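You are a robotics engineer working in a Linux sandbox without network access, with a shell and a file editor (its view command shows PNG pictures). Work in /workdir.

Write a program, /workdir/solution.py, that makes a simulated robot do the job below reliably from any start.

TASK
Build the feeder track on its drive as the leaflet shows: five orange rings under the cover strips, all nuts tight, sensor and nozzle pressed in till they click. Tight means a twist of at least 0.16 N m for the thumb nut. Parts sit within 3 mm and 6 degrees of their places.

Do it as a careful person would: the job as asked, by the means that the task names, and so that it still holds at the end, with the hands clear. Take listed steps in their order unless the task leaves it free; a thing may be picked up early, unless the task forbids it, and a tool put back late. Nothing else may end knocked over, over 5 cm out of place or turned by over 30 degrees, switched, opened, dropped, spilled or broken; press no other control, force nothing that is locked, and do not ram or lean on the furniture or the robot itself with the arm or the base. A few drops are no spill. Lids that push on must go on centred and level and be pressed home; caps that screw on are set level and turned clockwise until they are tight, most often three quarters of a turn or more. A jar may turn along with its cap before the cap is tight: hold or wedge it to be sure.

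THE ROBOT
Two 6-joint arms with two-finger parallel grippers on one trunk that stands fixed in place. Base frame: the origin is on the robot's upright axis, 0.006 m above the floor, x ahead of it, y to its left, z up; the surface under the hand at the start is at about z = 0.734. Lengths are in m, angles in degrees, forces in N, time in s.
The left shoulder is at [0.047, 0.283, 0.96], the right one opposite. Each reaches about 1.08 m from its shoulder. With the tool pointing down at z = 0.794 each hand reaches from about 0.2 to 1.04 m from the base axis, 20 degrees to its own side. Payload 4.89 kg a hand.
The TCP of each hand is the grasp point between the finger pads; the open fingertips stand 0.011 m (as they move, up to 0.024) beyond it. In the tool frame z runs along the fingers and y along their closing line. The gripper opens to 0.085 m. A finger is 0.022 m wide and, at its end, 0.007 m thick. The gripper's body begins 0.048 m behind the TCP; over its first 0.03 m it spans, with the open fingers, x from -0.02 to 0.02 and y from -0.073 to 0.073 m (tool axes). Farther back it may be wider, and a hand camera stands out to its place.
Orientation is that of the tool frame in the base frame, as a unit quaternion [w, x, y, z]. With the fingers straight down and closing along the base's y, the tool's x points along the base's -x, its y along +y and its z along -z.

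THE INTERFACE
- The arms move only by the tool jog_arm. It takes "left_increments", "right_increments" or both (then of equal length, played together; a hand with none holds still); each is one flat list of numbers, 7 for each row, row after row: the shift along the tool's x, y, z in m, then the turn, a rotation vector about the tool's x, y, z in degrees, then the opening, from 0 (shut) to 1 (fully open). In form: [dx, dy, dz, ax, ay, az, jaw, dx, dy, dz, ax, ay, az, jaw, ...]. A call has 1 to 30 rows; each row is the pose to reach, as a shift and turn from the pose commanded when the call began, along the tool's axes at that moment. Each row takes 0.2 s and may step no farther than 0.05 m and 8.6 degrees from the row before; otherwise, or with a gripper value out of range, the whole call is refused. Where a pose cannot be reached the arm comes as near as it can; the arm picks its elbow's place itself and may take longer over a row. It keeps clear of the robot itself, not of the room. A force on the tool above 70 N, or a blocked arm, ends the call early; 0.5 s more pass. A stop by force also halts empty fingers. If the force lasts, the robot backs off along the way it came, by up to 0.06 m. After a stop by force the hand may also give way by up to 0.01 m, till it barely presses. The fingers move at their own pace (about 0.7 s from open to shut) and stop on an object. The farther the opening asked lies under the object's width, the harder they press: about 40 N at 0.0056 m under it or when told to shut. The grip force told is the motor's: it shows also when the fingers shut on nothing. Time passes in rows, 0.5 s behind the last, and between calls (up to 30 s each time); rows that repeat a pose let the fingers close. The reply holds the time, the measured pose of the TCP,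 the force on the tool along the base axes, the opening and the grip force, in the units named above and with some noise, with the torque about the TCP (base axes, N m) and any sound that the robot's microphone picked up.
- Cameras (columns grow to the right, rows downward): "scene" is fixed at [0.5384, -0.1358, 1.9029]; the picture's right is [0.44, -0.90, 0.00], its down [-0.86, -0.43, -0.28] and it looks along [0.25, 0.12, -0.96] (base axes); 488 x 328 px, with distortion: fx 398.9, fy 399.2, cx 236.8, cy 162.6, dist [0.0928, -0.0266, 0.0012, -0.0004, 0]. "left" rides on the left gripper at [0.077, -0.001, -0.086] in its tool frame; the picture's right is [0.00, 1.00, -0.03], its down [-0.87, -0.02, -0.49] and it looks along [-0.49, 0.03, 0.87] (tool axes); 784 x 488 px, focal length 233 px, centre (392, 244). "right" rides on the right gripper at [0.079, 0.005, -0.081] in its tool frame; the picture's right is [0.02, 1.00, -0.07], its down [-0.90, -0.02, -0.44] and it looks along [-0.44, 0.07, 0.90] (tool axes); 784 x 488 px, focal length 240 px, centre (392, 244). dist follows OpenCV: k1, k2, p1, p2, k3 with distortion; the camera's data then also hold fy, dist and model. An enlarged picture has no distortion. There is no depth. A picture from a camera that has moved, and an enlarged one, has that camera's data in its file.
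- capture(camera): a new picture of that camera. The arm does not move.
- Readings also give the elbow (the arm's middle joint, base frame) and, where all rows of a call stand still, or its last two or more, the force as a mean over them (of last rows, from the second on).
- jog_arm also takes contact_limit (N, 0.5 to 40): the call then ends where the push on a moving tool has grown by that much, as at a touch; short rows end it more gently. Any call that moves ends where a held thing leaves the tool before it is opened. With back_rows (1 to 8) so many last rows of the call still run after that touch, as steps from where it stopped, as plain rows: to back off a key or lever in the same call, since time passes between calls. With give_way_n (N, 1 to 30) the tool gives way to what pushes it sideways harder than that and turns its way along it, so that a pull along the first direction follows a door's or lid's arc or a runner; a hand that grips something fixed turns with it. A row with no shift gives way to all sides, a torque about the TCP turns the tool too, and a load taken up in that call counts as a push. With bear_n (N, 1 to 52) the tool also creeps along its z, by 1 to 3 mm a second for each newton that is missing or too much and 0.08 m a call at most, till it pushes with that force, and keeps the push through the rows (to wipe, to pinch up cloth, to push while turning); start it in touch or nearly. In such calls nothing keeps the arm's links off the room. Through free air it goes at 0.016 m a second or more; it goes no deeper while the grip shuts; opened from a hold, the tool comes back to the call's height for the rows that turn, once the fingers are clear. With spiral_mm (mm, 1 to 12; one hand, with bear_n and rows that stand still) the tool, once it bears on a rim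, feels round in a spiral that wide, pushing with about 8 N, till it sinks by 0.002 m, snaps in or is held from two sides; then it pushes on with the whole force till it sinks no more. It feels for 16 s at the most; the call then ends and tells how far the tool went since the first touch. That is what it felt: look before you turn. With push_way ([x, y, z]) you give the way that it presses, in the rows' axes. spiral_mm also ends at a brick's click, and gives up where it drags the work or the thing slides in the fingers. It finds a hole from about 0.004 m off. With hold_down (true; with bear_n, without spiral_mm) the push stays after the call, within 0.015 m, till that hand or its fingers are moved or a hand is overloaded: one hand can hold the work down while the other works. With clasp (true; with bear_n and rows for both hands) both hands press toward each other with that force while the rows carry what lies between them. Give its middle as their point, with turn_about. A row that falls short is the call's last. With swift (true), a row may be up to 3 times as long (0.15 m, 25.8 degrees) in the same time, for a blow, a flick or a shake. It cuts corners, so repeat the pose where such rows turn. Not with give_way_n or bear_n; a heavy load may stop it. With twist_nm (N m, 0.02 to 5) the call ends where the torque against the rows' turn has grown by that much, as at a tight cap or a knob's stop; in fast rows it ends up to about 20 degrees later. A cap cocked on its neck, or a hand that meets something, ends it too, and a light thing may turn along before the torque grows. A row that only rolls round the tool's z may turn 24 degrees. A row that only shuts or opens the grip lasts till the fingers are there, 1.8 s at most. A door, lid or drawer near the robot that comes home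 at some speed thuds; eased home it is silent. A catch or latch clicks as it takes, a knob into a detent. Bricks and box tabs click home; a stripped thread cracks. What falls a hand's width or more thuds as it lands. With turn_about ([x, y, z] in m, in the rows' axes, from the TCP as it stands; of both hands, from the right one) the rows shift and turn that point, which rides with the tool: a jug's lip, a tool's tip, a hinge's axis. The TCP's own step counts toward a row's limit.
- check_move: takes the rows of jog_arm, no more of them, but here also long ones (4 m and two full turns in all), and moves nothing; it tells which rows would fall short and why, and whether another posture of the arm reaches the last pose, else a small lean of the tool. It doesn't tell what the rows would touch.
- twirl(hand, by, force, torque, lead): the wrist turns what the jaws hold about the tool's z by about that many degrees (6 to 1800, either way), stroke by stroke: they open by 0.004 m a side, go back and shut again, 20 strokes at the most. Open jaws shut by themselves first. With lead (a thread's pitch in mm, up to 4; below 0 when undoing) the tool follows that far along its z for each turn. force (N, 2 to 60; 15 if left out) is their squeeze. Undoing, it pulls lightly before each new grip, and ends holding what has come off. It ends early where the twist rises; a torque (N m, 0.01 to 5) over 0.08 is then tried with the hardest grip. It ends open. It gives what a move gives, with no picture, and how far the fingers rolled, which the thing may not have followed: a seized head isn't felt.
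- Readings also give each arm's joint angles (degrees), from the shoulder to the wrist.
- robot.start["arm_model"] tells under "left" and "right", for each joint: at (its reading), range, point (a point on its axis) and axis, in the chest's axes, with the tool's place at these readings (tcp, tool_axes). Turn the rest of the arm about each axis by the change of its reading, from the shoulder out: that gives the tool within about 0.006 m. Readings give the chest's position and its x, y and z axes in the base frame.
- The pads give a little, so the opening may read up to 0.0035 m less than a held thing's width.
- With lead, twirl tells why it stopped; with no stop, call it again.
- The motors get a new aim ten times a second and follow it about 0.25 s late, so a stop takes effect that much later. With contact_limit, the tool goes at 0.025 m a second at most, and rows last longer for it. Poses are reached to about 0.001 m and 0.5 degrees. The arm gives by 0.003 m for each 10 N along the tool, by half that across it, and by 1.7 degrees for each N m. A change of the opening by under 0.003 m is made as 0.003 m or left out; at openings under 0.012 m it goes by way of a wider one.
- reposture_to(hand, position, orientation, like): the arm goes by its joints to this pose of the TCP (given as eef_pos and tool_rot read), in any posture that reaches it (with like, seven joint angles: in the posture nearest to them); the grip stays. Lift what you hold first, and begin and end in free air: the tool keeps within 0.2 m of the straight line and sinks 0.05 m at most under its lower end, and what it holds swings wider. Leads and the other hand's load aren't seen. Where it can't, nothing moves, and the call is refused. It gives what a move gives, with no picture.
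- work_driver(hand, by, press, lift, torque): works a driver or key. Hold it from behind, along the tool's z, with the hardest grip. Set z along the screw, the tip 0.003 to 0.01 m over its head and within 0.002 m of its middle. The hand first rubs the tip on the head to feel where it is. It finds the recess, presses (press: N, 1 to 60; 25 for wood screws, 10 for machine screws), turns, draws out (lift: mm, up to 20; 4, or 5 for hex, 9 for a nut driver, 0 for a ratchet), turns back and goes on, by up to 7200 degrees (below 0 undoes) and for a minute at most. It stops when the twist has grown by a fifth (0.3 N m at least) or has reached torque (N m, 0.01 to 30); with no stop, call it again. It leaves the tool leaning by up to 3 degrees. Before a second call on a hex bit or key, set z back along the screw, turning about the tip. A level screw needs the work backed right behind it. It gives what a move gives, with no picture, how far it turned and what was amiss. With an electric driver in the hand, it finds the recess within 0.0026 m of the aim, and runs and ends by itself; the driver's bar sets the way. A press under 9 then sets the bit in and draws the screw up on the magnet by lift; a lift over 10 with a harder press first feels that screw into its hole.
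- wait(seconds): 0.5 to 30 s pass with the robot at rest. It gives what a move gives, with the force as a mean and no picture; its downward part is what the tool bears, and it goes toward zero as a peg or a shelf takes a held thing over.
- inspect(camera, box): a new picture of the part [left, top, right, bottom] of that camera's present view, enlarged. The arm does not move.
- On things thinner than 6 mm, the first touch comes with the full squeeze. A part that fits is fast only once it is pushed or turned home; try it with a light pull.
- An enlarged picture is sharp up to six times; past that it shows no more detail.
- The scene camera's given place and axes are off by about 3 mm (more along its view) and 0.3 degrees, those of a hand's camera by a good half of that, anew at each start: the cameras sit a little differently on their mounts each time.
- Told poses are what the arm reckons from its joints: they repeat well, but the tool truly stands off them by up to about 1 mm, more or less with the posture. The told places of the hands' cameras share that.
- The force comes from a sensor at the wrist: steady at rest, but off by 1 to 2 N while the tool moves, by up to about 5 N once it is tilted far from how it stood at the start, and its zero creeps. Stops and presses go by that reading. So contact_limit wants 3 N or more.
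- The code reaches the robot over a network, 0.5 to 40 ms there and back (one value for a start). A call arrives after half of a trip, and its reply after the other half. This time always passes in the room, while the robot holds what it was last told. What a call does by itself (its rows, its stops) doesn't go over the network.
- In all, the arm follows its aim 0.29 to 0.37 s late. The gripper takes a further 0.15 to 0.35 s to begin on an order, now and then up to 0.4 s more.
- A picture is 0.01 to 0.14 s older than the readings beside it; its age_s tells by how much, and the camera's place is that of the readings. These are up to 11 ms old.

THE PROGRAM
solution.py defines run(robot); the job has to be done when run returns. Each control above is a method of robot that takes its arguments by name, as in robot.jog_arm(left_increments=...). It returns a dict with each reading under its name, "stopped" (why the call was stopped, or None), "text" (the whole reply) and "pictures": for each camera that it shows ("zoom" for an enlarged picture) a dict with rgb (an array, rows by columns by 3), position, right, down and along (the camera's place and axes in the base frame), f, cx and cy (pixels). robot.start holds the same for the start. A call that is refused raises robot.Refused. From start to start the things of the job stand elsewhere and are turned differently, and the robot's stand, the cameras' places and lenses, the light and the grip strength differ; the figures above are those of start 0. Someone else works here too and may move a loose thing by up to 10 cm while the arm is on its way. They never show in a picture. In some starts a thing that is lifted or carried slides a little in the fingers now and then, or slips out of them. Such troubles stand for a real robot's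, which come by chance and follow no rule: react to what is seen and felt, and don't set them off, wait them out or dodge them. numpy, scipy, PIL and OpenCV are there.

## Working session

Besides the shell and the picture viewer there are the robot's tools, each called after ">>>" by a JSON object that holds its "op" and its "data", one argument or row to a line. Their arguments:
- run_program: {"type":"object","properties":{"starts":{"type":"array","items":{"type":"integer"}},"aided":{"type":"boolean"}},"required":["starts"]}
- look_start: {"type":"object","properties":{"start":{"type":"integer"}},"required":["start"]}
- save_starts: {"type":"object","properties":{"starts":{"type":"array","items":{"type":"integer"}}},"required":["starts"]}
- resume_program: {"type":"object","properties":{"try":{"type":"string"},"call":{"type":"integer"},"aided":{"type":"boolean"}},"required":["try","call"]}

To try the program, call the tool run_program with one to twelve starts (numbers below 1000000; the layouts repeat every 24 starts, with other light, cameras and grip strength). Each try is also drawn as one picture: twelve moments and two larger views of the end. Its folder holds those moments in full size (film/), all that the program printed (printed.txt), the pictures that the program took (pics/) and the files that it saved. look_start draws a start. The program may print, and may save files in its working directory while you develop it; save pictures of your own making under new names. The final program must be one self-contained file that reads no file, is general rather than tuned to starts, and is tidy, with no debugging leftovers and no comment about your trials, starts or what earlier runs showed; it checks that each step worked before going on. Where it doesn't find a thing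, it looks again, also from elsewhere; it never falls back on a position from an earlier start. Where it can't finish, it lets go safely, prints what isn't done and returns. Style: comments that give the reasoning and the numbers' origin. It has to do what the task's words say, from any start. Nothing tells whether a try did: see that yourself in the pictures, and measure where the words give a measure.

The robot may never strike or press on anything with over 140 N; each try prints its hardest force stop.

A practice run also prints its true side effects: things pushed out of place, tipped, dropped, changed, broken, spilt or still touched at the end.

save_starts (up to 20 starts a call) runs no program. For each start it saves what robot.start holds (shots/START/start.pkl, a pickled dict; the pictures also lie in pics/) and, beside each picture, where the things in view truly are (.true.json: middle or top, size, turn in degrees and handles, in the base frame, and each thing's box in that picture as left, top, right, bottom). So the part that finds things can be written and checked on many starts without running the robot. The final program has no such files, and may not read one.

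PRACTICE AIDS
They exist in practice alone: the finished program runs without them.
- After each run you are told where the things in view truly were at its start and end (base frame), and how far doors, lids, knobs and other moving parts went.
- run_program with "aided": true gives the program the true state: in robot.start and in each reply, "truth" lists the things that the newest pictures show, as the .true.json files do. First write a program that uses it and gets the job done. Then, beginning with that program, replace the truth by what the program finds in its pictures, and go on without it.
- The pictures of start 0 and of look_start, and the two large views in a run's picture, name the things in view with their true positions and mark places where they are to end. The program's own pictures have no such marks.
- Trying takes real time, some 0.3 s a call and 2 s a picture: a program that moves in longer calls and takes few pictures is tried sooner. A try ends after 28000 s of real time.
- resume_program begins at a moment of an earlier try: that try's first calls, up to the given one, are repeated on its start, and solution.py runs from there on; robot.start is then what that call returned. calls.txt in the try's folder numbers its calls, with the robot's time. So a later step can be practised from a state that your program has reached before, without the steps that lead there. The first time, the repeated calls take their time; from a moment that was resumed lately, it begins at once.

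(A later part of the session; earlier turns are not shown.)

View /tmp/a.png

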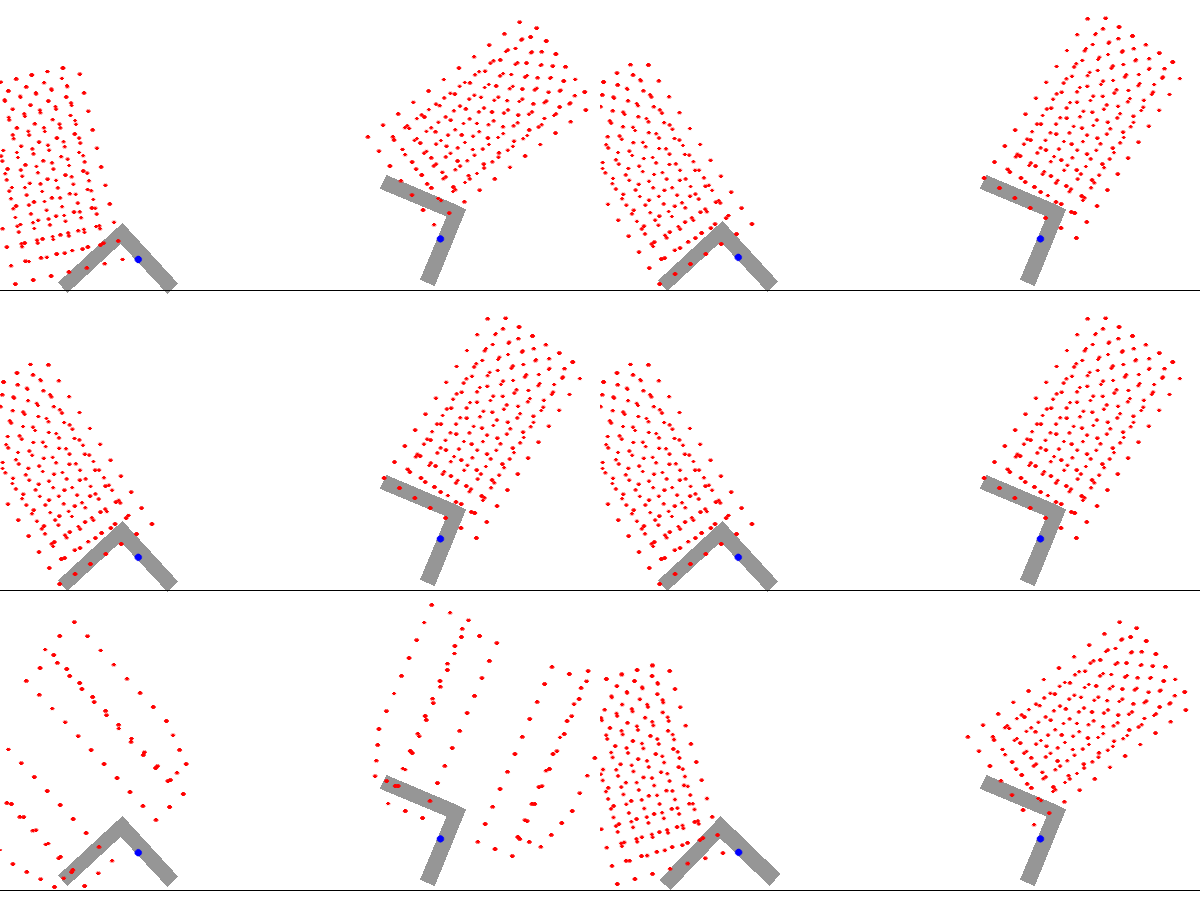

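```bash
cd /workdir; wc -l src/*; cat src/85_builder.py
```

```text
    98 src/10_geometry.py
   113 src/20_shapes.py
    95 src/25_parts.py
   304 src/30_vision.py
    50 src/35_relief.py
   269 src/40_arm.py
   330 src/50_survey.py
   262 src/60_scene.py
   230 src/70_grips.py
   265 src/80_handler.py
   355 src/85_builder.py
  2371 total


# ----------------------------------------------------------------------------------------------
# Building
# ----------------------------------------------------------------------------------------------

TIGHT = 0.16        # N m, as the task asks
SAFE_TWIST = 0.35   # the shut pads slip on a nut at about 0.27 N m; a stronger grip stops here


def misfit(part, seat):
    """How far a part is beside and above its seat, and by how many degrees it is turned from it."""
    x, y, z = part.middle - apply(seat, part.shape.middle)
    if KINDS[part.kind].period:
        return np.hypot(x, y), z, min(apart(part.T, T)[1] for T in twins(part.kind, seat))
    return np.hypot(x, y), z, angle(part.T[:3, 2], Z)


class Builder(Handler):
    def measure_drive(self):
        hand, views = self.hand_near(self.drive.middle), []
        for x, y in ((-0.5, 0.7), (-0.5, -0.2), (0.5, -0.2), (0.5, 0.7)):
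            self.look(hand, self.drive.T[:3, 3], 0.2, self.drive.T[:3, :3] @ [x, y, -1])
            views.append(hand.view(self.drive.corners, 0.005))
        self.drive = resized(self.drive, views, (3,) + CLOSE_REACHES, (3, 3, 4, 0.01, 0.01, 1), 2)
        self.table = self.drive.corners[:, 2].min()
        # The labels on the top plate's side, a red STOP and a blue AIR, tell its ends apart.
        labels = np.mgrid[-78:79:2, -27:28:54, -9:-1:2].reshape(3, -1).T
        labels, vote = labels[abs(labels[:, 0]) > 52] * self.scale * MM, 0
        for view in views:
            facing = labels[labels[:, 1] * (apply(inverse(self.drive.T), view.eye)[1] - labels[:, 1]) > 0]
            if len(facing):
                pixels = view.project(apply(self.drive.T, facing))[None]
                vote += view.read(view.shade("red") - view.shade("blue"), pixels)[0] @ np.sign(facing[:, 0])
        log("labels", vote)  #DEV
        if vote < 0:
            self.drive.T = self.drive.T @ turn(Z, 180)
        self.loose = [thing.at(raised(thing.T, self.table - thing.T[2, 3])) if "rack" in thing.kind
                      else Thing(thing.kind, self.scale, thing.T) for thing in self.loose]
        dev_pic("drive", views[:2], [(self.drive.shape, self.drive.T)])  #DEV
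        log("drive", self.scale, mmd(self.drive.T), self.table)  #DEV

    def grip_later(self, part, T):
        """A grip, or None, for a part in this pose when the track stands and the other parts are gone."""
        later = copy.copy(self)
        later.built = [Thing("whole track", self.scale, np.eye(4))]
        later.loose = [thing for thing in self.loose if thing.kind not in PINCHES]
        return Planner(later, part, T).any_grip()

    def bring_out_next(self):
        """Works on a part that lies where the track would shut it in; tells what was done."""
        for part in list(self.loose):
            x, y, _ = abs(apply(inverse(self.drive.T), part.middle))
            if part.kind in PINCHES and x < 0.2 and y < 0.2 and not part.troubles and not self.grip_later(part, part.T):
                log("bring out", part.kind, x, y)  #DEV
                if self.move_aside(part, self.examine(part), [Thing("whole track", 1.5, self.drive.T)]):
                    return "set down"
                part.troubles += 1      # unless the shove works, it is left for its own step
                self.shove(part, lambda scene, T: scene.grip_later(part, T))
                part.troubles -= 1
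                return "shoved"
        return "done"

    def make_room(self):
        """What does not come out in a few tries is left for its own step."""
        self.persist("making room", lambda told: self.bring_out_next() if max(told.values(), default=0) < 6 else "done")

    def track_shape(self):
        """The drive with all that has been built on it."""
        shapes = [(self.drive.shape, np.eye(4))] + [(part.shape, part.T) for part in self.built]
        return Shape([solid.moved(T) for shape, T in shapes for solid in shape.solids],
                     [hole.moved(T) for shape, T in shapes for hole in shape.holes])

    def track_pose(self, views):
        """The drive's pose as it shows in these views, with the errors of their arm and posture."""
        return fit(self.track_shape(), self.drive.T, views, CLOSE_REACHES, (1, 1, 0.6, 0.01, 0.01, 0.2))

    def sight_seat(self, step, hand, goal, hover):
        """Looks at the seat from both sides, in the very posture that is to reach it: that takes
        the arm's own errors out. Gives the change to the drive's pose."""
        aside = unit(hover[:3, 1] * [1, 1, 0]) * (hand.opening / 2 + 0.024)
        seat = apply(goal, hand.load.shape.corners * ([0.55, 1, 1] if hand.load.shape.is_long else 1))
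        entry = np.c_[seat[:, :2], np.full(len(seat), self.drive.T[2, 3] + step.entry * MM)]
        # The camera of a steeply leant hand would see the seat edge-on.
        hover = raised(hover, max(entry[0, 2] + 0.065 - apply(hover, hand.mount[:3, 3])[2], 0))
        views = []
        for side in sorted((-1, 1), key=lambda side: side * aside @ (hover - hand.pose)[:3, 3]):
            self.travel(hand, self.clear_of_track(hand, shift(side * aside) @ hover))
            views.append(hand.view(np.vstack([seat, entry]), 0.008))
            views[-1].hidden |= View.grown(views[-1].silhouette(hand.carried.outlines), 10)
        T = self.track_pose(views)
        log("track", edge_score(self.track_shape(), T, views, 0.5), mmd(inverse(self.drive.T) @ T))  #DEV
        dev_pic("guide", views, [(self.track_shape(), T)])  #DEV
        change = T @ inverse(self.drive.T)
        seen = [part.at(T @ part.T) for part in self.built]
        for block in [part for part in seen if part.kind == step.guide]:    # it has play in its socket
            others = [part for part in seen if part is not block]
            found = fit(block.shape, block.T, views, CLOSE_REACHES, (1, 1, 0.3, 0.01, 0.01, 3), blockers=others)
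            log("block", edge_score(block.shape, found, views, 0.5, others), mmd(inverse(block.T) @ found))  #DEV
            change = shift((found - block.T)[:3, 3]) @ change
        return change

    def clear_of_track(self, hand, T, gap=0.009):
        relief = self.relief(0.012)
        for _ in range(2):
            T = hand.within_reach(raised(T, max(gap - relief.headroom(hand.skin(T)), 0)))
        return T

    def poses_over(self, point, hand, lean, room, *openings):
        """The longest run of poses, 6 degrees apart and clockwise, with the fingertips at the point."""
        outward = hand.outward(point)
        middle = attitude(leaning(outward, lean), heading(outward)) @ shift(0, 0, -fingertip(openings[0]))
        poses = [shift(point) @ turn(Z, -degrees) @ middle for degrees in range(-162, 163, 6)]
        runs = itertools.groupby(poses, lambda T: room.fits(hand, T, *openings) and hand.reaches(raised(T, 0.012)))
        return max((list(run) for fits, run in runs if fits), key=len, default=[])

    def tighten(self, nut, seat):
        """Runs a nut down its stud and tightens it, stroke by stroke.

        Where no arm reaches the stud upright, the leaning hand swings round it."""
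        width, room = nut.shape.size[0], Room(self, nut)
        options = [(self.poses_over(apply(seat, Z * (4.5 + 0.1 * lean) * MM), hand, lean, room, width, open_for(width)), hand, lean)
                   for lean in (0, 8, 14, 20, 28) for hand in self.hands]
        stroke, hand, lean = max(options, key=lambda o: min(len(o[0]), 40) - 0.3 * o[2] + 5 * (o[1] in self.busy))
        log("stroke", len(stroke) * 6, hand.side, lean)  #DEV
        if len(stroke) < 5:
            raise Trouble("no hand can turn the nut")
        rows = stroke if lean else stroke[::3]      # a plain roll may go three times as fast
        back = [raised(T, 1.2 * MM) for T in rows[::-1]]    # so each stroke bears down with 3 N
        hand.jaw = open_for(width)
        self.travel(hand, hand.within_reach(raised(back[-1], 0.035)))
        hand.home_in(hand.within_reach(raised(back[-1], 0.024)))
        if hand.approach(back[-1]) > 2 * MM:
            raise Trouble("the fingers do not get round the nut")
        slow = [about(seat[:3, 3], turn(Z, -degrees)) @ rows[0] for degrees in range(0, min(6 * len(stroke) - 6, 56), 2)]

        def rest_of(poses):
            n = np.argmin([apart(T, hand.aim)[1] for T in poses])
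            return [between(hand.aim, poses[n], 0.5), *poses[n:], poses[-1]]

        # Six turns bring it down onto the strip. There the pads slip before the thread can suffer.
        is_down = is_tight = False
        for _ in range(int(11 * 60 / len(stroke)) + 2):
            free = hand.moment[2]
            hand.grip(0)
            if abs(hand.opening - width) > 2 * MM:
                raise Trouble("the nut is not on its stud")
            if is_down:     # a slow stroke makes it as tight as the grip allows, and proves the twist on its way
                hand.play(slow, twist_nm=max(1.15 * TIGHT - (hand.moment[2] - free), 0.05))
                is_down, is_tight = False, "torque" in (hand.reply["stopped"] or "")
                log("  proof", is_tight, apart(hand.pose, rows[0])[1], hand.moment[2] - free)  #DEV
                hand.play(rest_of(slow), twist_nm=SAFE_TWIST + TIGHT)
                log("  after", hand.moment[2] - free, hand.reply["stopped"])  #DEV
            else:
                hand.play(rows, twist_nm=SAFE_TWIST)
                is_down = abs(hand.moment[2] - free) > TIGHT / 2
                log("  stroke", abs(hand.moment[2] - free), hand.force, hand.reply["stopped"])  #DEV
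            hand.grip(open_for(width))
            if is_tight:
                hand.let_go()
                return
            hand.play(rest_of(back))
        raise Trouble("the nut does not get tight")

    def ease_along(self, ring, seat):
        """Draws a ring along the channel by its hole, as no finger fits in beside it.

        Slanted by 20 degrees, the 14 mm edge of the shut fingertips dips 4 mm into the hole.
        It is clear of the ring 4.7 mm ahead of its middle, and meets it 7.5 mm ahead."""
        way, room = seat[:3, 0] * np.sign(seat[:3, 0] @ (seat - ring.T)[:3, 3]), Room(self, ring)
        for lean, yaw, hand in itertools.product(range(0, 31, 3), (0, 180), self.hands):
            R = swing(-Z, leaning(hand.outward(ring.middle), lean)) @ attitude(leaning(-way, 20), heading(way) + yaw)
            edge = min(apply(R, [(x * MM, 0, fingertip(0)) for x in (-11, 11)]), key=lambda point: point[2])
            start, end = (shift([*T[:2, 3], seat[2, 3] + (3 + 0.05 * lean) * MM] + ahead * MM * way - edge) @ R
                          for T, ahead in ((ring.T, 4.7), (seat, 7.5)))
            if room.fits(hand, start, 0) and room.fits(hand, end, 0):
                break
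        else:
            raise Trouble("no hand can get at the ring")
        hand.jaw = 0
        self.travel(hand, hand.within_reach(raised(start, 0.02)))
        hand.home_in(hand.within_reach(raised(start, 0.008)))
        hand.approach(start)
        log("dipped", (hand.pose - start)[:3, 3] * 1000, lean)  #DEV
        hand.approach(raised(end, max(hand.pose[2, 3] - start[2, 3], 0)))
        log("eased", hand.force, hand.reply["stopped"])  #DEV
        hand.move(shift(-2 * MM * way) @ hand.aim)
        hand.let_go()
        ring.T = seat

    def press_home(self, part):
        """Presses on a part's top with the shut fingers, ever harder, until it clicks."""
        top, room = apply(part.T, Z * part.shape.high[2]), Room(self, part)
        hands = sorted(self.hands, key=lambda hand: hand not in self.busy)
        for lean, hand in itertools.product(range(0, 31, 2), hands):
            poses = self.poses_over(top, hand, lean, room, 0)
            if poses:
                break
        else:
            raise Trouble("no hand can press on the part")
        touch = poses[len(poses) // 2]
        hand.jaw = 0
        self.travel(hand, hand.within_reach(raised(touch, 0.015)))
        hand.home_in(hand.within_reach(raised(touch, 0.005)))
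        hand.approach(raised(touch, -0.012))
        log("touch", (hand.pose - touch)[:3, 3] * 1000)  #DEV
        for push in (12, 20, 28, 36, 44, 52):       # such fits take 5 to 45 N
            hand.bear_down(push, [hand.aim] * 6)
            log("press", push, (hand.pose - touch)[:3, 3] * 1000, hand.force)  #DEV
            if self.has_clicked():
                break
        hand.move(hand.within_reach(raised(hand.aim, GIVE * push + 0.01)))
        hand.take_bearings()
        if not self.has_clicked():
            raise Trouble("the part does not click in")

    def has_clicked(self):
        return any("snap" in sound or "click" in sound for hand in self.hands for sound in hand.sounds)

    def mount(self, step, hand, goal, lift):
        """Lowers the load into its seat; where it comes to stand on the rim, it feels round for the way in."""
        def hover():
            return self.clear_of_track(hand, raised(goal @ inverse(hand.load.T), lift + 0.011))

        change = self.sight_seat(step, hand, goal, hover())
        goal, track = change @ goal, Relief(self.table, [part.at(change @ part.T) for part in self.assembly()], 0)
        # Once its guides hold it, a part drops the rest of the way or is screwed or pressed down.
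        guided = lift - 3 * MM if step.kind == "nut" or step.guide else np.clip(lift - 5 * MM, 3 * MM, 7 * MM)
        for other in self.hands:
            other.sounds.clear()
        for attempt in range(3):
            self.travel(hand, hover())
            self.measure_load(hand, refine=attempt == 0)
            tool = goal @ inverse(hand.load.T)
            if (not Posture(hand.side, tool).feasible(-3 * MM)
                    or track.headroom(apply(tool, np.vstack(hand_skin(round(hand.opening / MM))))) < -2 * MM):
                raise Trouble("the part has slid too far in the fingers")
            over = self.clear_of_track(hand, raised(tool, lift + 0.004), 0.004)
            hand.home_in(over)
            if step.kind == "ring":
                above = self.enter_channel(hand, tool)
            else:
                hand.approach(raised(tool, lift + MM))
                above = hand.set_down(tool[2, 3])
                if guided <= above < lift + 4 * MM:
                    hand.bear_down(10, [hand.aim] * 2, spiral_mm=4)
                    above = hand.pose[2, 3] - tool[2, 3]
                    log("  spiral", hand.reply["stopped"])  #DEV
            log("lowered", above / MM, np.round((hand.pose - tool)[:2, 3] * 1000, 2), hand.force)  #DEV
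            if above < guided:
                self.loose.append(hand.let_go().at(raised(goal, above) if step.kind == "nut" or step.guide else goal))
                return
            hand.move(hand.within_reach(raised(hand.aim, over[2, 3] - hand.pose[2, 3] + 0.003)), stride=0.005)
        self.failures += [tool] * 3
        raise Trouble("the part does not go down into its seat")

    def enter_channel(self, hand, tool):
        """Lowers a ring onto the rails and rubs it across them, so that it slips in between."""
        hand.approach(raised(tool, -4 * MM))
        above = hand.pose[2, 3] - tool[2, 3]
        if above > -2 * MM:
            low, across = raised(tool, above - 1.2 * MM), self.drive.T[:3, 1] * MM
            hand.play([shift(y * across) @ low for y in (0, 0, 2.2, 2.2, 0, -2.2, -2.2, 0, 0)])
            log("  rubbed", above / MM, np.round(self.drive.T[:3, :3].T @ (hand.pose - tool)[:3, 3] / MM, 1), hand.force)  #DEV
        return above

    def choose(self, kind, seat):
        """The part to go on with: one that is on the track already, or else the nearest willing one."""
        def parts():
            return [thing for thing in self.loose if thing.kind == kind]

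        if not parts():
            self.look_for(kind, self.drive.middle)
        if not parts():
            raise Trouble("the part is nowhere to be seen")
        return min(parts(), key=lambda part: (part.middle[2] < self.table + 0.06, part.troubles,
                                              np.linalg.norm(part.middle - seat[:3, 3])))

    def advance(self, step, place, stopovers_made):
        """Looks at the step's part and does what comes next for it; tells what that was."""
        part = self.choose(step.kind, self.drive.T @ place)
        lift = (step.entry - step.place[2]) * self.scale * MM
        views = self.examine(part)
        part.troubles += 1
        if part.middle[2] > self.drive.T[2, 3]:
            seat = self.track_pose(views) @ place
            aside, above, degrees = misfit(part, seat)
            log("misfit", aside / MM, above / MM, degrees)  #DEV
            if (step.kind == "nut" or step.guide) and not part.is_fast:
                if aside < 3 * MM and above < lift - 2 * MM and degrees < 12:
                    self.tighten(part, seat) if step.kind == "nut" else self.press_home(part)
                    part.T, part.is_fast = seat, True
                    return "fastened"
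            elif step.kind == "ring" and aside > 1.8 * MM and abs(above) < 2 * MM and degrees < 5:
                self.ease_along(part, seat)
                return "eased along"
            elif np.hypot(aside, above) < 2.5 * MM and degrees < 5:     # the task allows 3 mm and 6 degrees
                self.loose.remove(part)
                return "done"
            elif part.is_fast:
                part.is_fast = False
                raise Trouble("the part is fast but not in its place")

        seat = self.drive.T @ place
        if step.kind == "ring":     # no finger fits between the rails: it is let go as it enters them
            seat, lift = raised(seat, lift - 0.8 * MM), 0
        plan, is_direct = Planner(self, part, part.T).plan(seat, lift + 2 * MM, stopovers_made)
        if not plan:
            self.shove(part, lambda scene, T: Planner(scene, part, T).plan(seat, lift + 2 * MM, stopovers_made)[0])
            return "shoved"
        log("plan", plan.hand.side, is_direct, plan.cost, angle(plan.take[:3, 2], -Z), angle((plan.goal @ plan.hold.tool)[:3, 2], -Z))  #DEV
        self.take(part, plan, views)
        if not is_direct:
            self.measure_load(plan.hand)
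            self.put_down(plan.hand, plan.goal)
            return "set down"
        self.mount(step, plan.hand, plan.goal, lift)
        if step.kind == "ring":
            self.loose[-1].T = self.drive.T @ place
        return "mounted"

    def build(self, step):
        """Works on a step until its part is seen in its place."""
        place = shift(self.scale * MM * np.array(step.place)) @ turn(Z, step.yaw)
        self.persist(step.name, lambda told: self.advance(step, place, told["set down"]))
        self.built.append(Thing(step.kind, self.scale, place))

    def check_rings(self):
        """Goes over the rings again before they are covered: one may have pushed another along."""
        for step, ring in [(step, part) for step, part in zip(STEPS, self.built) if step.kind == "ring"]:
            self.built.remove(ring)
            self.loose.append(ring.at(self.drive.T @ ring.T))
            self.build(step)


def run(robot):
    job, to_do = Builder(robot), [step.name for step in STEPS]
    try:
        job.survey()
        job.measure_drive()
        job.make_room()
        for step in STEPS:
            job.build(step)
            if step.kind == "air":
                job.check_rings()
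            to_do.remove(step.name)
        print("The feeder track is built.")
    except (Trouble, robot.Refused) as trouble:
        print(f"Given up, as {trouble}. Not done:", ", ".join(to_do))
        job.empty_hands()
    for hand in job.hands:
        try:
            job.park(hand)
        except (Trouble, robot.Refused) as trouble:
            print("Not parked:", trouble)
```

```bash
cd /workdir; cat src/80_handler.py
```

```text
# ----------------------------------------------------------------------------------------------
# Handling parts: looking at them closely, taking them, setting them down
# ----------------------------------------------------------------------------------------------

CLOSE_REACHES = (2, 1.5, 1, 0.7, 0.5, 0.4)
# In a close picture most of a part's edges show; at its empty place hardly any do.
CERTAIN, PRESENT = 0.7, 0.5
AS_GRIPPED = (0.5, 0.3, 0.5, 1, 1, 1)     # how well a grip tells a part's pose, in mm and degrees


def levelled(thing):
    """The pose, or that of a way to lie on level ground if it is within 1.3 mm of it across the thing."""
    up = thing.T[2, :3]
    for lie in KINDS[thing.kind].lies:
        ideals = np.array([T[2, :3] for T in twins(thing.kind, turn(*lie))])
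        ideal = ideals[(ideals @ up).argmax()]
        if not KINDS[thing.kind].period:
            ideal = np.r_[unit(up[:2]) * np.linalg.norm(ideal[:2]), ideal[2]]
        if np.ptp(thing.shape.corners @ (ideal - up)) < 1.3 * MM:
            return about(thing.middle, swing(thing.T[:3, :3] @ ideal, Z)) @ thing.T
    return thing.T


class Handler(Scene):
    def neighbours(self, thing):
        """The other things that are near enough to hide some of this one."""
        return [other for other in self.things() if other is not thing and "rack" not in other.kind
                and np.linalg.norm(other.middle - thing.middle) < (other.shape.size[0] + thing.shape.size[0]) / 2 + 0.06]

    def examine(self, part):
        """Measures a part from two sides; gives the views. One that has gone is looked for."""
        hand, views, others = self.hand_for(part.middle), [], self.neighbours(part)
        outward = hand.outward(part.middle)
        aside = unit(np.cross(Z, part.T[:3, 0] if part.shape.is_long else outward))
        for side in (-1, 1):
            self.look(hand, part.middle, 0.2 if part.shape.is_long else 0.16, 0.5 * side * aside + 0.25 * outward - Z)
            views.append(hand.view(part.corners, 0.018))
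        foot = [*apply(part.T, part.shape.centroid)[:2], part.corners[:, 2].min()]
        headings = round(heading(part.T[:3, 0])) + np.arange(0, 360, 180 if part.shape.is_long else 15)
        knocked = np.add.outer(headings, range(-15, 16, 3) if part.shape.is_long else 0).ravel()
        matches, likeness = [], KINDS[part.kind].likeness
        for guesses, offsets, tilt in (([part, *ways_to_lie(part.kind, self.scale, foot, headings)], grid(5, 5, 9), 2),
                                       (ways_to_lie(part.kind, self.scale, foot, knocked), grid(18, 18, 12), 2),
                                       (ways_to_lean(part, self.table), grid(6, 6, 9), 10)):
            score, found = recognise(guesses, views, offsets, others, 0.5, tilt)
            is_built_one = any(other.kind == part.kind and np.linalg.norm(other.middle - found.middle) < 4 * MM
                               for other in self.assembly())
            matches.append((0 if is_built_one or found.corners[:, 2].min() < self.table - 4 * MM else score, found))
            if matches[-1][0] > max(CERTAIN, 0.88 * likeness):
                break
        score, found = max(matches, key=lambda match: match[0])
        log("examine", part.kind, [m[0] for m in matches], np.round((found.middle - part.middle) / MM, 1), "tilt", round(angle(found.T[:3, 2], Z), 1), dev_err(found))  #DEV
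        dev_pic("exam", views, [(found.shape, found.T)], part)  #DEV
        was_fresh, part.is_fresh = part.is_fresh, False
        if score < (0.55 if was_fresh else 0.66) * likeness:
            self.loose.remove(part)
            self.phantoms += [part] * was_fresh
            self.look_for(part.kind, part.middle)
            raise Trouble("the part was not where it had been")
        part.T = levelled(found)
        sunk = -Relief(self.table, [thing for thing in self.loose if "rack" in thing.kind], 0).headroom(part.corners)
        part.T = raised(part.T, max(self.table - part.corners[:, 2].min(), sunk if sunk < 2.5 * MM else 0, 0))
        return views

    def take(self, part, plan, views):
        hand, in_part, others = plan.hand, inverse(part.T) @ plan.take, self.neighbours(part)
        failures, self.failures = self.failures, self.failures + [plan.take] * (1 + part.troubles)     # until it holds
        hand.jaw = open_for(plan.hold.width)
        self.travel(hand, hand.within_reach(backed(plan.take, 0.032)))
        views = [view for view in views if view.hand is hand] + [hand.view(part.corners, 0.012)]
        part.T = fit(part.shape, part.T, views, CLOSE_REACHES, (2, 2, 0.8, 0.01, 0.01, 3), blockers=others)
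        score = edge_score(part.shape, part.T, views[-1:], 0.5, others)
        log("hover", score, dev_err(part))  #DEV
        dev_pic("hover", views[-1:], [(part.shape, part.T)], part)  #DEV
        if score < 0.8 * PRESENT:
            raise Trouble("the part has been moved")
        take = part.T @ in_part
        hand.home_in(hand.within_reach(backed(take, 0.022)))
        short = hand.approach(take)
        if short < plan.hold.spare:
            if short > 1.2 * MM:    # the tips stand on something, and they swing forward as they shut
                hand.move(raised(hand.pose, fingertip(plan.hold.width) - fingertip(hand.opening) + 0.5 * MM))
            hand.grip(0)
        log("gripped", short, hand.opening, plan.hold.width, hand.force, mmd(inverse(take) @ hand.pose))  #DEV
        if short >= plan.hold.spare or abs(hand.opening - plan.hold.width) > 2 * MM:
            raise Trouble("the fingers did not get hold of the part")
        self.failures = failures
        # The pads centre the part between them; along their faces it stays where it was.
        hand.load = part.at(shift(apply(inverse(hand.pose), take[:3, 3]) * [1, 0, 1]) @ inverse(plan.hold.tool))
        hand.origin = hand.carried.T
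        self.loose.remove(part)
        lay = min(twins(part.kind, inverse(hand.pose) @ part.T), key=lambda T: apart(T, hand.load.T)[1])
        hand.move(hand.within_reach(raised(hand.aim, 0.02)), stride=0.01)
        if part.shape.is_long and apart(lay, hand.load.T)[1] > 3:   # friction may keep it from turning square
            views = [hand.view(hand.carried.corners, 0.01).from_tool()]
            fits = [fit(part.shape, between(hand.load.T, lay, share), views, CLOSE_REACHES, AS_GRIPPED)
                    for share in (0, 0.5, 1)]
            log("nudge", apart(lay, hand.load.T)[1], [edge_score(part.shape, T, views, 0.5) for T in fits], [dev_err(part.at(hand.pose @ T)) for T in fits], angle(hand.carried.T[:3, 2], Z))  #DEV
            hand.load.T = max(fits, key=lambda T: edge_score(part.shape, T, views, 0.5))

    def measure_load(self, hand, refine=False):
        """Finds how the part sits in the fingers; tells whether it has slid or turned in them."""
        load, pads = hand.load, Z * (fingertip(hand.opening) - 6 * MM)
        views = [hand.view(hand.carried.corners, 0.01).from_tool()]
        down = unit(-hand.pose[2, :3] * [1, 0, 1])
        frame = np.c_[np.cross(Y, down), Y, down]
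        # One picture tells depth poorly, so each freer reading has to suit it clearly better:
        # as gripped, slid downward, or slid and turned anyhow.
        matches = []
        for handicap, sigmas, slides in (
                (0, AS_GRIPPED, [(0, 0, 0)]),
                (0.02, (0.5, 0.3, 4, 1, 1, 1), [(0, z, 0) for z in (0, 3, 6, 9, 12, -3)]),
                (0.06, (3, 0.3, 4, 3, 6, 3), itertools.product((0, -4, 4), (0, 4, 8), (0, -4, 4, -10, 10, -20, 20)))):
            for x, z, degrees in slides:
                guess = shift(frame @ [x * MM, 0, z * MM]) @ about(pads, turn(Y, degrees)) @ load.T
                T = fit(load.shape, guess, views, CLOSE_REACHES, sigmas, frame)
                matches.append((edge_score(load.shape, T, views, 0.5) - handicap, load.at(T)))
        score, found = max(matches, key=lambda match: match[0])
        log("load" if found is matches[0][1] else "load SLID", score, matches[0][0], np.round(frame.T @ (found.middle - load.middle) * 1000, 2), np.round(rotation_vector(found.T @ inverse(load.T)), 1), dev_err(found.at(hand.pose @ found.T)))  #DEV
        dev_pic("load", views, [(found.shape, found.T)], load)  #DEV
        if score < 0.9 * PRESENT:
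            raise Trouble("the part sits askew in the fingers")
        has_slid = found is not matches[0][1]
        if has_slid or refine:
            hand.load = found
        return has_slid

    def put_down(self, hand, goal):
        """Sets the load on the table in this pose, unless something has come to lie there."""
        tool = goal @ inverse(hand.load.T)
        self.travel(hand, hand.within_reach(raised(tool, 0.035)))
        hand.take_bearings()
        short = hand.approach(tool)
        log("put down", short, mmd(goal))  #DEV
        if short > 8 * MM and not any(apart(T, tool)[0] < 0.02 for T in self.failures):
            self.failures += [tool] * 3
            raise Trouble("something lies where the part was to be set down")
        self.loose.append(hand.let_go())

    def set_aside(self, hand):
        """Sets the load down where that is easiest, however it sits in the fingers."""
        room, part = Room(self), hand.carried
        stops = np.array([T for stop in [hand.origin] + self.stopovers(part)[0] for T in twins(part.kind, stop)])
        for height in (0, 3 * MM, 7 * MM, 15 * MM):     # the tips may stand out beyond the part
            tools = raised(stops, height) @ inverse(hand.load.T)
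            costs = room.costs(hand, tools[None], np.array([hand.opening]))[0]
            for n in np.argsort(costs)[:np.isfinite(costs).sum()]:
                if room.grips(hand, tools[n], hand.opening):
                    return self.put_down(hand, raised(stops[n], height))
        return self.put_down(hand, hand.origin)

    def move_aside(self, part, views, kept_free):
        """Carries a part to a free spot; tells whether there was a grip for that."""
        plan = Planner(self, part, part.T).aside(kept_free)
        if plan:
            self.take(part, plan, views)
            self.measure_load(plan.hand)
            self.put_down(plan.hand, plan.goal)
        return bool(plan)

    def shove_poses(self, part, by):
        """A hand and the poses between which its shut fingers push a part by so much, or None."""
        room, crowded, way = Room(self, part), Room(self), unit(by)
        skin, centre = apply(part.T, part.shape.skin), apply(part.T, part.shape.centroid)
        if any(room.fine.headroom(skin + share * by) < -4 * MM for share in np.linspace(0.15, 1, 18)):
            return None
        behind = centre + (((skin - centre) @ way).min() - 4 * MM) * way
        slopes = np.unique(np.tan(np.radians(np.outer((-1, 1), SLANTS[:14]))))
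        leans = sorted(itertools.product(slopes, slopes), key=lambda lean: np.hypot(*lean))
        for (along, across), yaw in itertools.product(leans, range(0, 360, 90)):
            R = attitude(unit(along * way + across * np.cross(Z, way) - Z), heading(way) + yaw)
            tips = apply(R, hand_skin(0)[0])
            tips = tips[tips[:, 2] < tips[:, 2].min() + max(np.ptp(skin[:, 2]) - 2 * MM, MM)]
            front = tips[tips @ way > (tips @ way).max() - 2 * MM].mean(0)
            start = shift(*(behind - front)[:2], 0) @ R
            tips = apply(start, hand_skin(0)[0])
            low = max(skin[:, 2].min() - tips[:, 2].min(), *(-room.fine.headroom(tips + d) for d in (0, by / 2, by)))
            path = [shift(share * (by + 4 * MM * way)) @ raised(start, low + 1.5 * MM) for share in np.linspace(0, 1, 15)]
            for hand in self.hands:
                if (tips[:, 2].min() + low < centre[2] and hand.reaches(raised(path[0], 0.03))
                        and crowded.fits(hand, path[0], 0) and all(room.fits(hand, T, 0) for T in path[::-1])):
                    return hand, path[0], path[-1]
        return None

    def shoves(self, part, plan_from):
        """Shoves (cost, shift, hand and poses, parts in the way) after which there is a plan."""
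        is_round = not KINDS[part.kind].period
        stands_round = is_round and abs(part.T[2, 2]) > 0.95
        axis = part.T[:3, 2 if is_round and not stands_round else abs(part.T[2, :3]).argmin()]
        ways = [turn(Z, heading(axis) + degrees)[:3, 0] for degrees in range(0, 360, 45 if stands_round else 90)]
        shifts = [distance * way for distance in (0.02, 0.05, 0.09) for way in ways]
        if not part.shape.is_long:      # close behind the drive, the hand has room only along it
            shifts += [side * distance * self.drive.T[:3, 0] for distance in (0.07, 0.14, 0.21) for side in (-1, 1)]
        for by in shifts:
            scene = copy.copy(self)
            lane = Relief(self.table, [part.at(shift(share * by) @ part.T) for share in np.linspace(0.2, 1, 9)], 0.013)
            in_way = [other for other in self.loose if other.kind in PINCHES and other is not part
                      and lane.under(apply(other.T, other.shape.skin)).max() > self.table + MM]
            scene.loose = [thing for thing in self.loose if thing not in in_way]
            poses = apply(inverse(self.table_edge), part.middle + by)[1] > 0.03 and scene.shove_poses(part, by)
            plan = poses and plan_from(scene, shift(by) @ part.T)
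            if plan:
                lengthwise = part.shape.is_long * abs(by @ axis)     # which may tip it off its rack
                yield plan.cost + 10 * len(in_way) + 50 * np.linalg.norm(by) + 500 * lengthwise, by, poses, in_way

    def shove(self, part, plan_from):
        """Pushes a part that no grip gets at to where one does, or first takes another out of its way."""
        for _, by, (hand, start, end), in_way in sorted(self.shoves(part, plan_from), key=lambda shove: shove[0]):
            log("shove", part.kind, by, angle(start[:3, 2], -Z), [t.kind for t in in_way])  #DEV
            lane = [part.at(shift(share * by) @ part.T) for share in np.linspace(0, 1.2, 9)]
            if in_way and not all(Planner(self, other, other.T).aside(lane) for other in in_way):
                continue
            for other in in_way:
                if not self.move_aside(other, self.examine(other), lane):
                    raise Trouble("another part is in the way")
            if in_way:
                return
            hand.jaw = 0
            self.travel(hand, hand.within_reach(raised(start, np.ptp(part.corners[:, 2]) + 0.02)))
            hand.take_bearings()
            if hand.approach(start) > 3 * MM:
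                raise Trouble("the fingers do not get behind the part")
            short = hand.approach(raised(end, hand.pose[2, 3] - start[2, 3]), limit=8)
            part.T = shift(by - short * unit(by)) @ part.T
            hand.move(hand.within_reach(shift(-3 * MM * unit(by)) @ hand.aim))
            hand.let_go()
            return
        self.revise(part)
        raise Trouble("no hand can get at the part")

    def empty_hands(self):
        for hand in [hand for hand in self.hands if hand in self.busy]:
            for _ in range(3):
                try:
                    self.set_aside(hand) if hand.load else hand.let_go()
                    break
                except (Trouble, self.robot.Refused) as trouble:
                    print("While letting go:", trouble)

    def recover(self):
        """After trouble: both hands empty and clear, and a dropped part found again."""
        self.empty_hands()
        for hand in self.hands:
            dropped, hand.dropped = hand.dropped, None
            if dropped:
                self.look_for(dropped.kind, dropped.middle)

    def persist(self, name, work):
        """Calls work, with a count of what it has told so far, until it tells "done"."""
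        told, in_trouble = collections.Counter(), False
        while not told["done"]:
            if told["trouble"] >= 8 or sum(told.values()) >= 24:
                raise Trouble("too many tries have failed")
            try:
                if in_trouble:
                    self.recover()
                told[work(told)] += 1
                in_trouble = False
            except (Trouble, self.robot.Refused) as trouble:
                print(f"{name}: {trouble}")
                log("TROUBLE", trouble)  #DEV
                told["trouble"] += 1
                in_trouble = True
```

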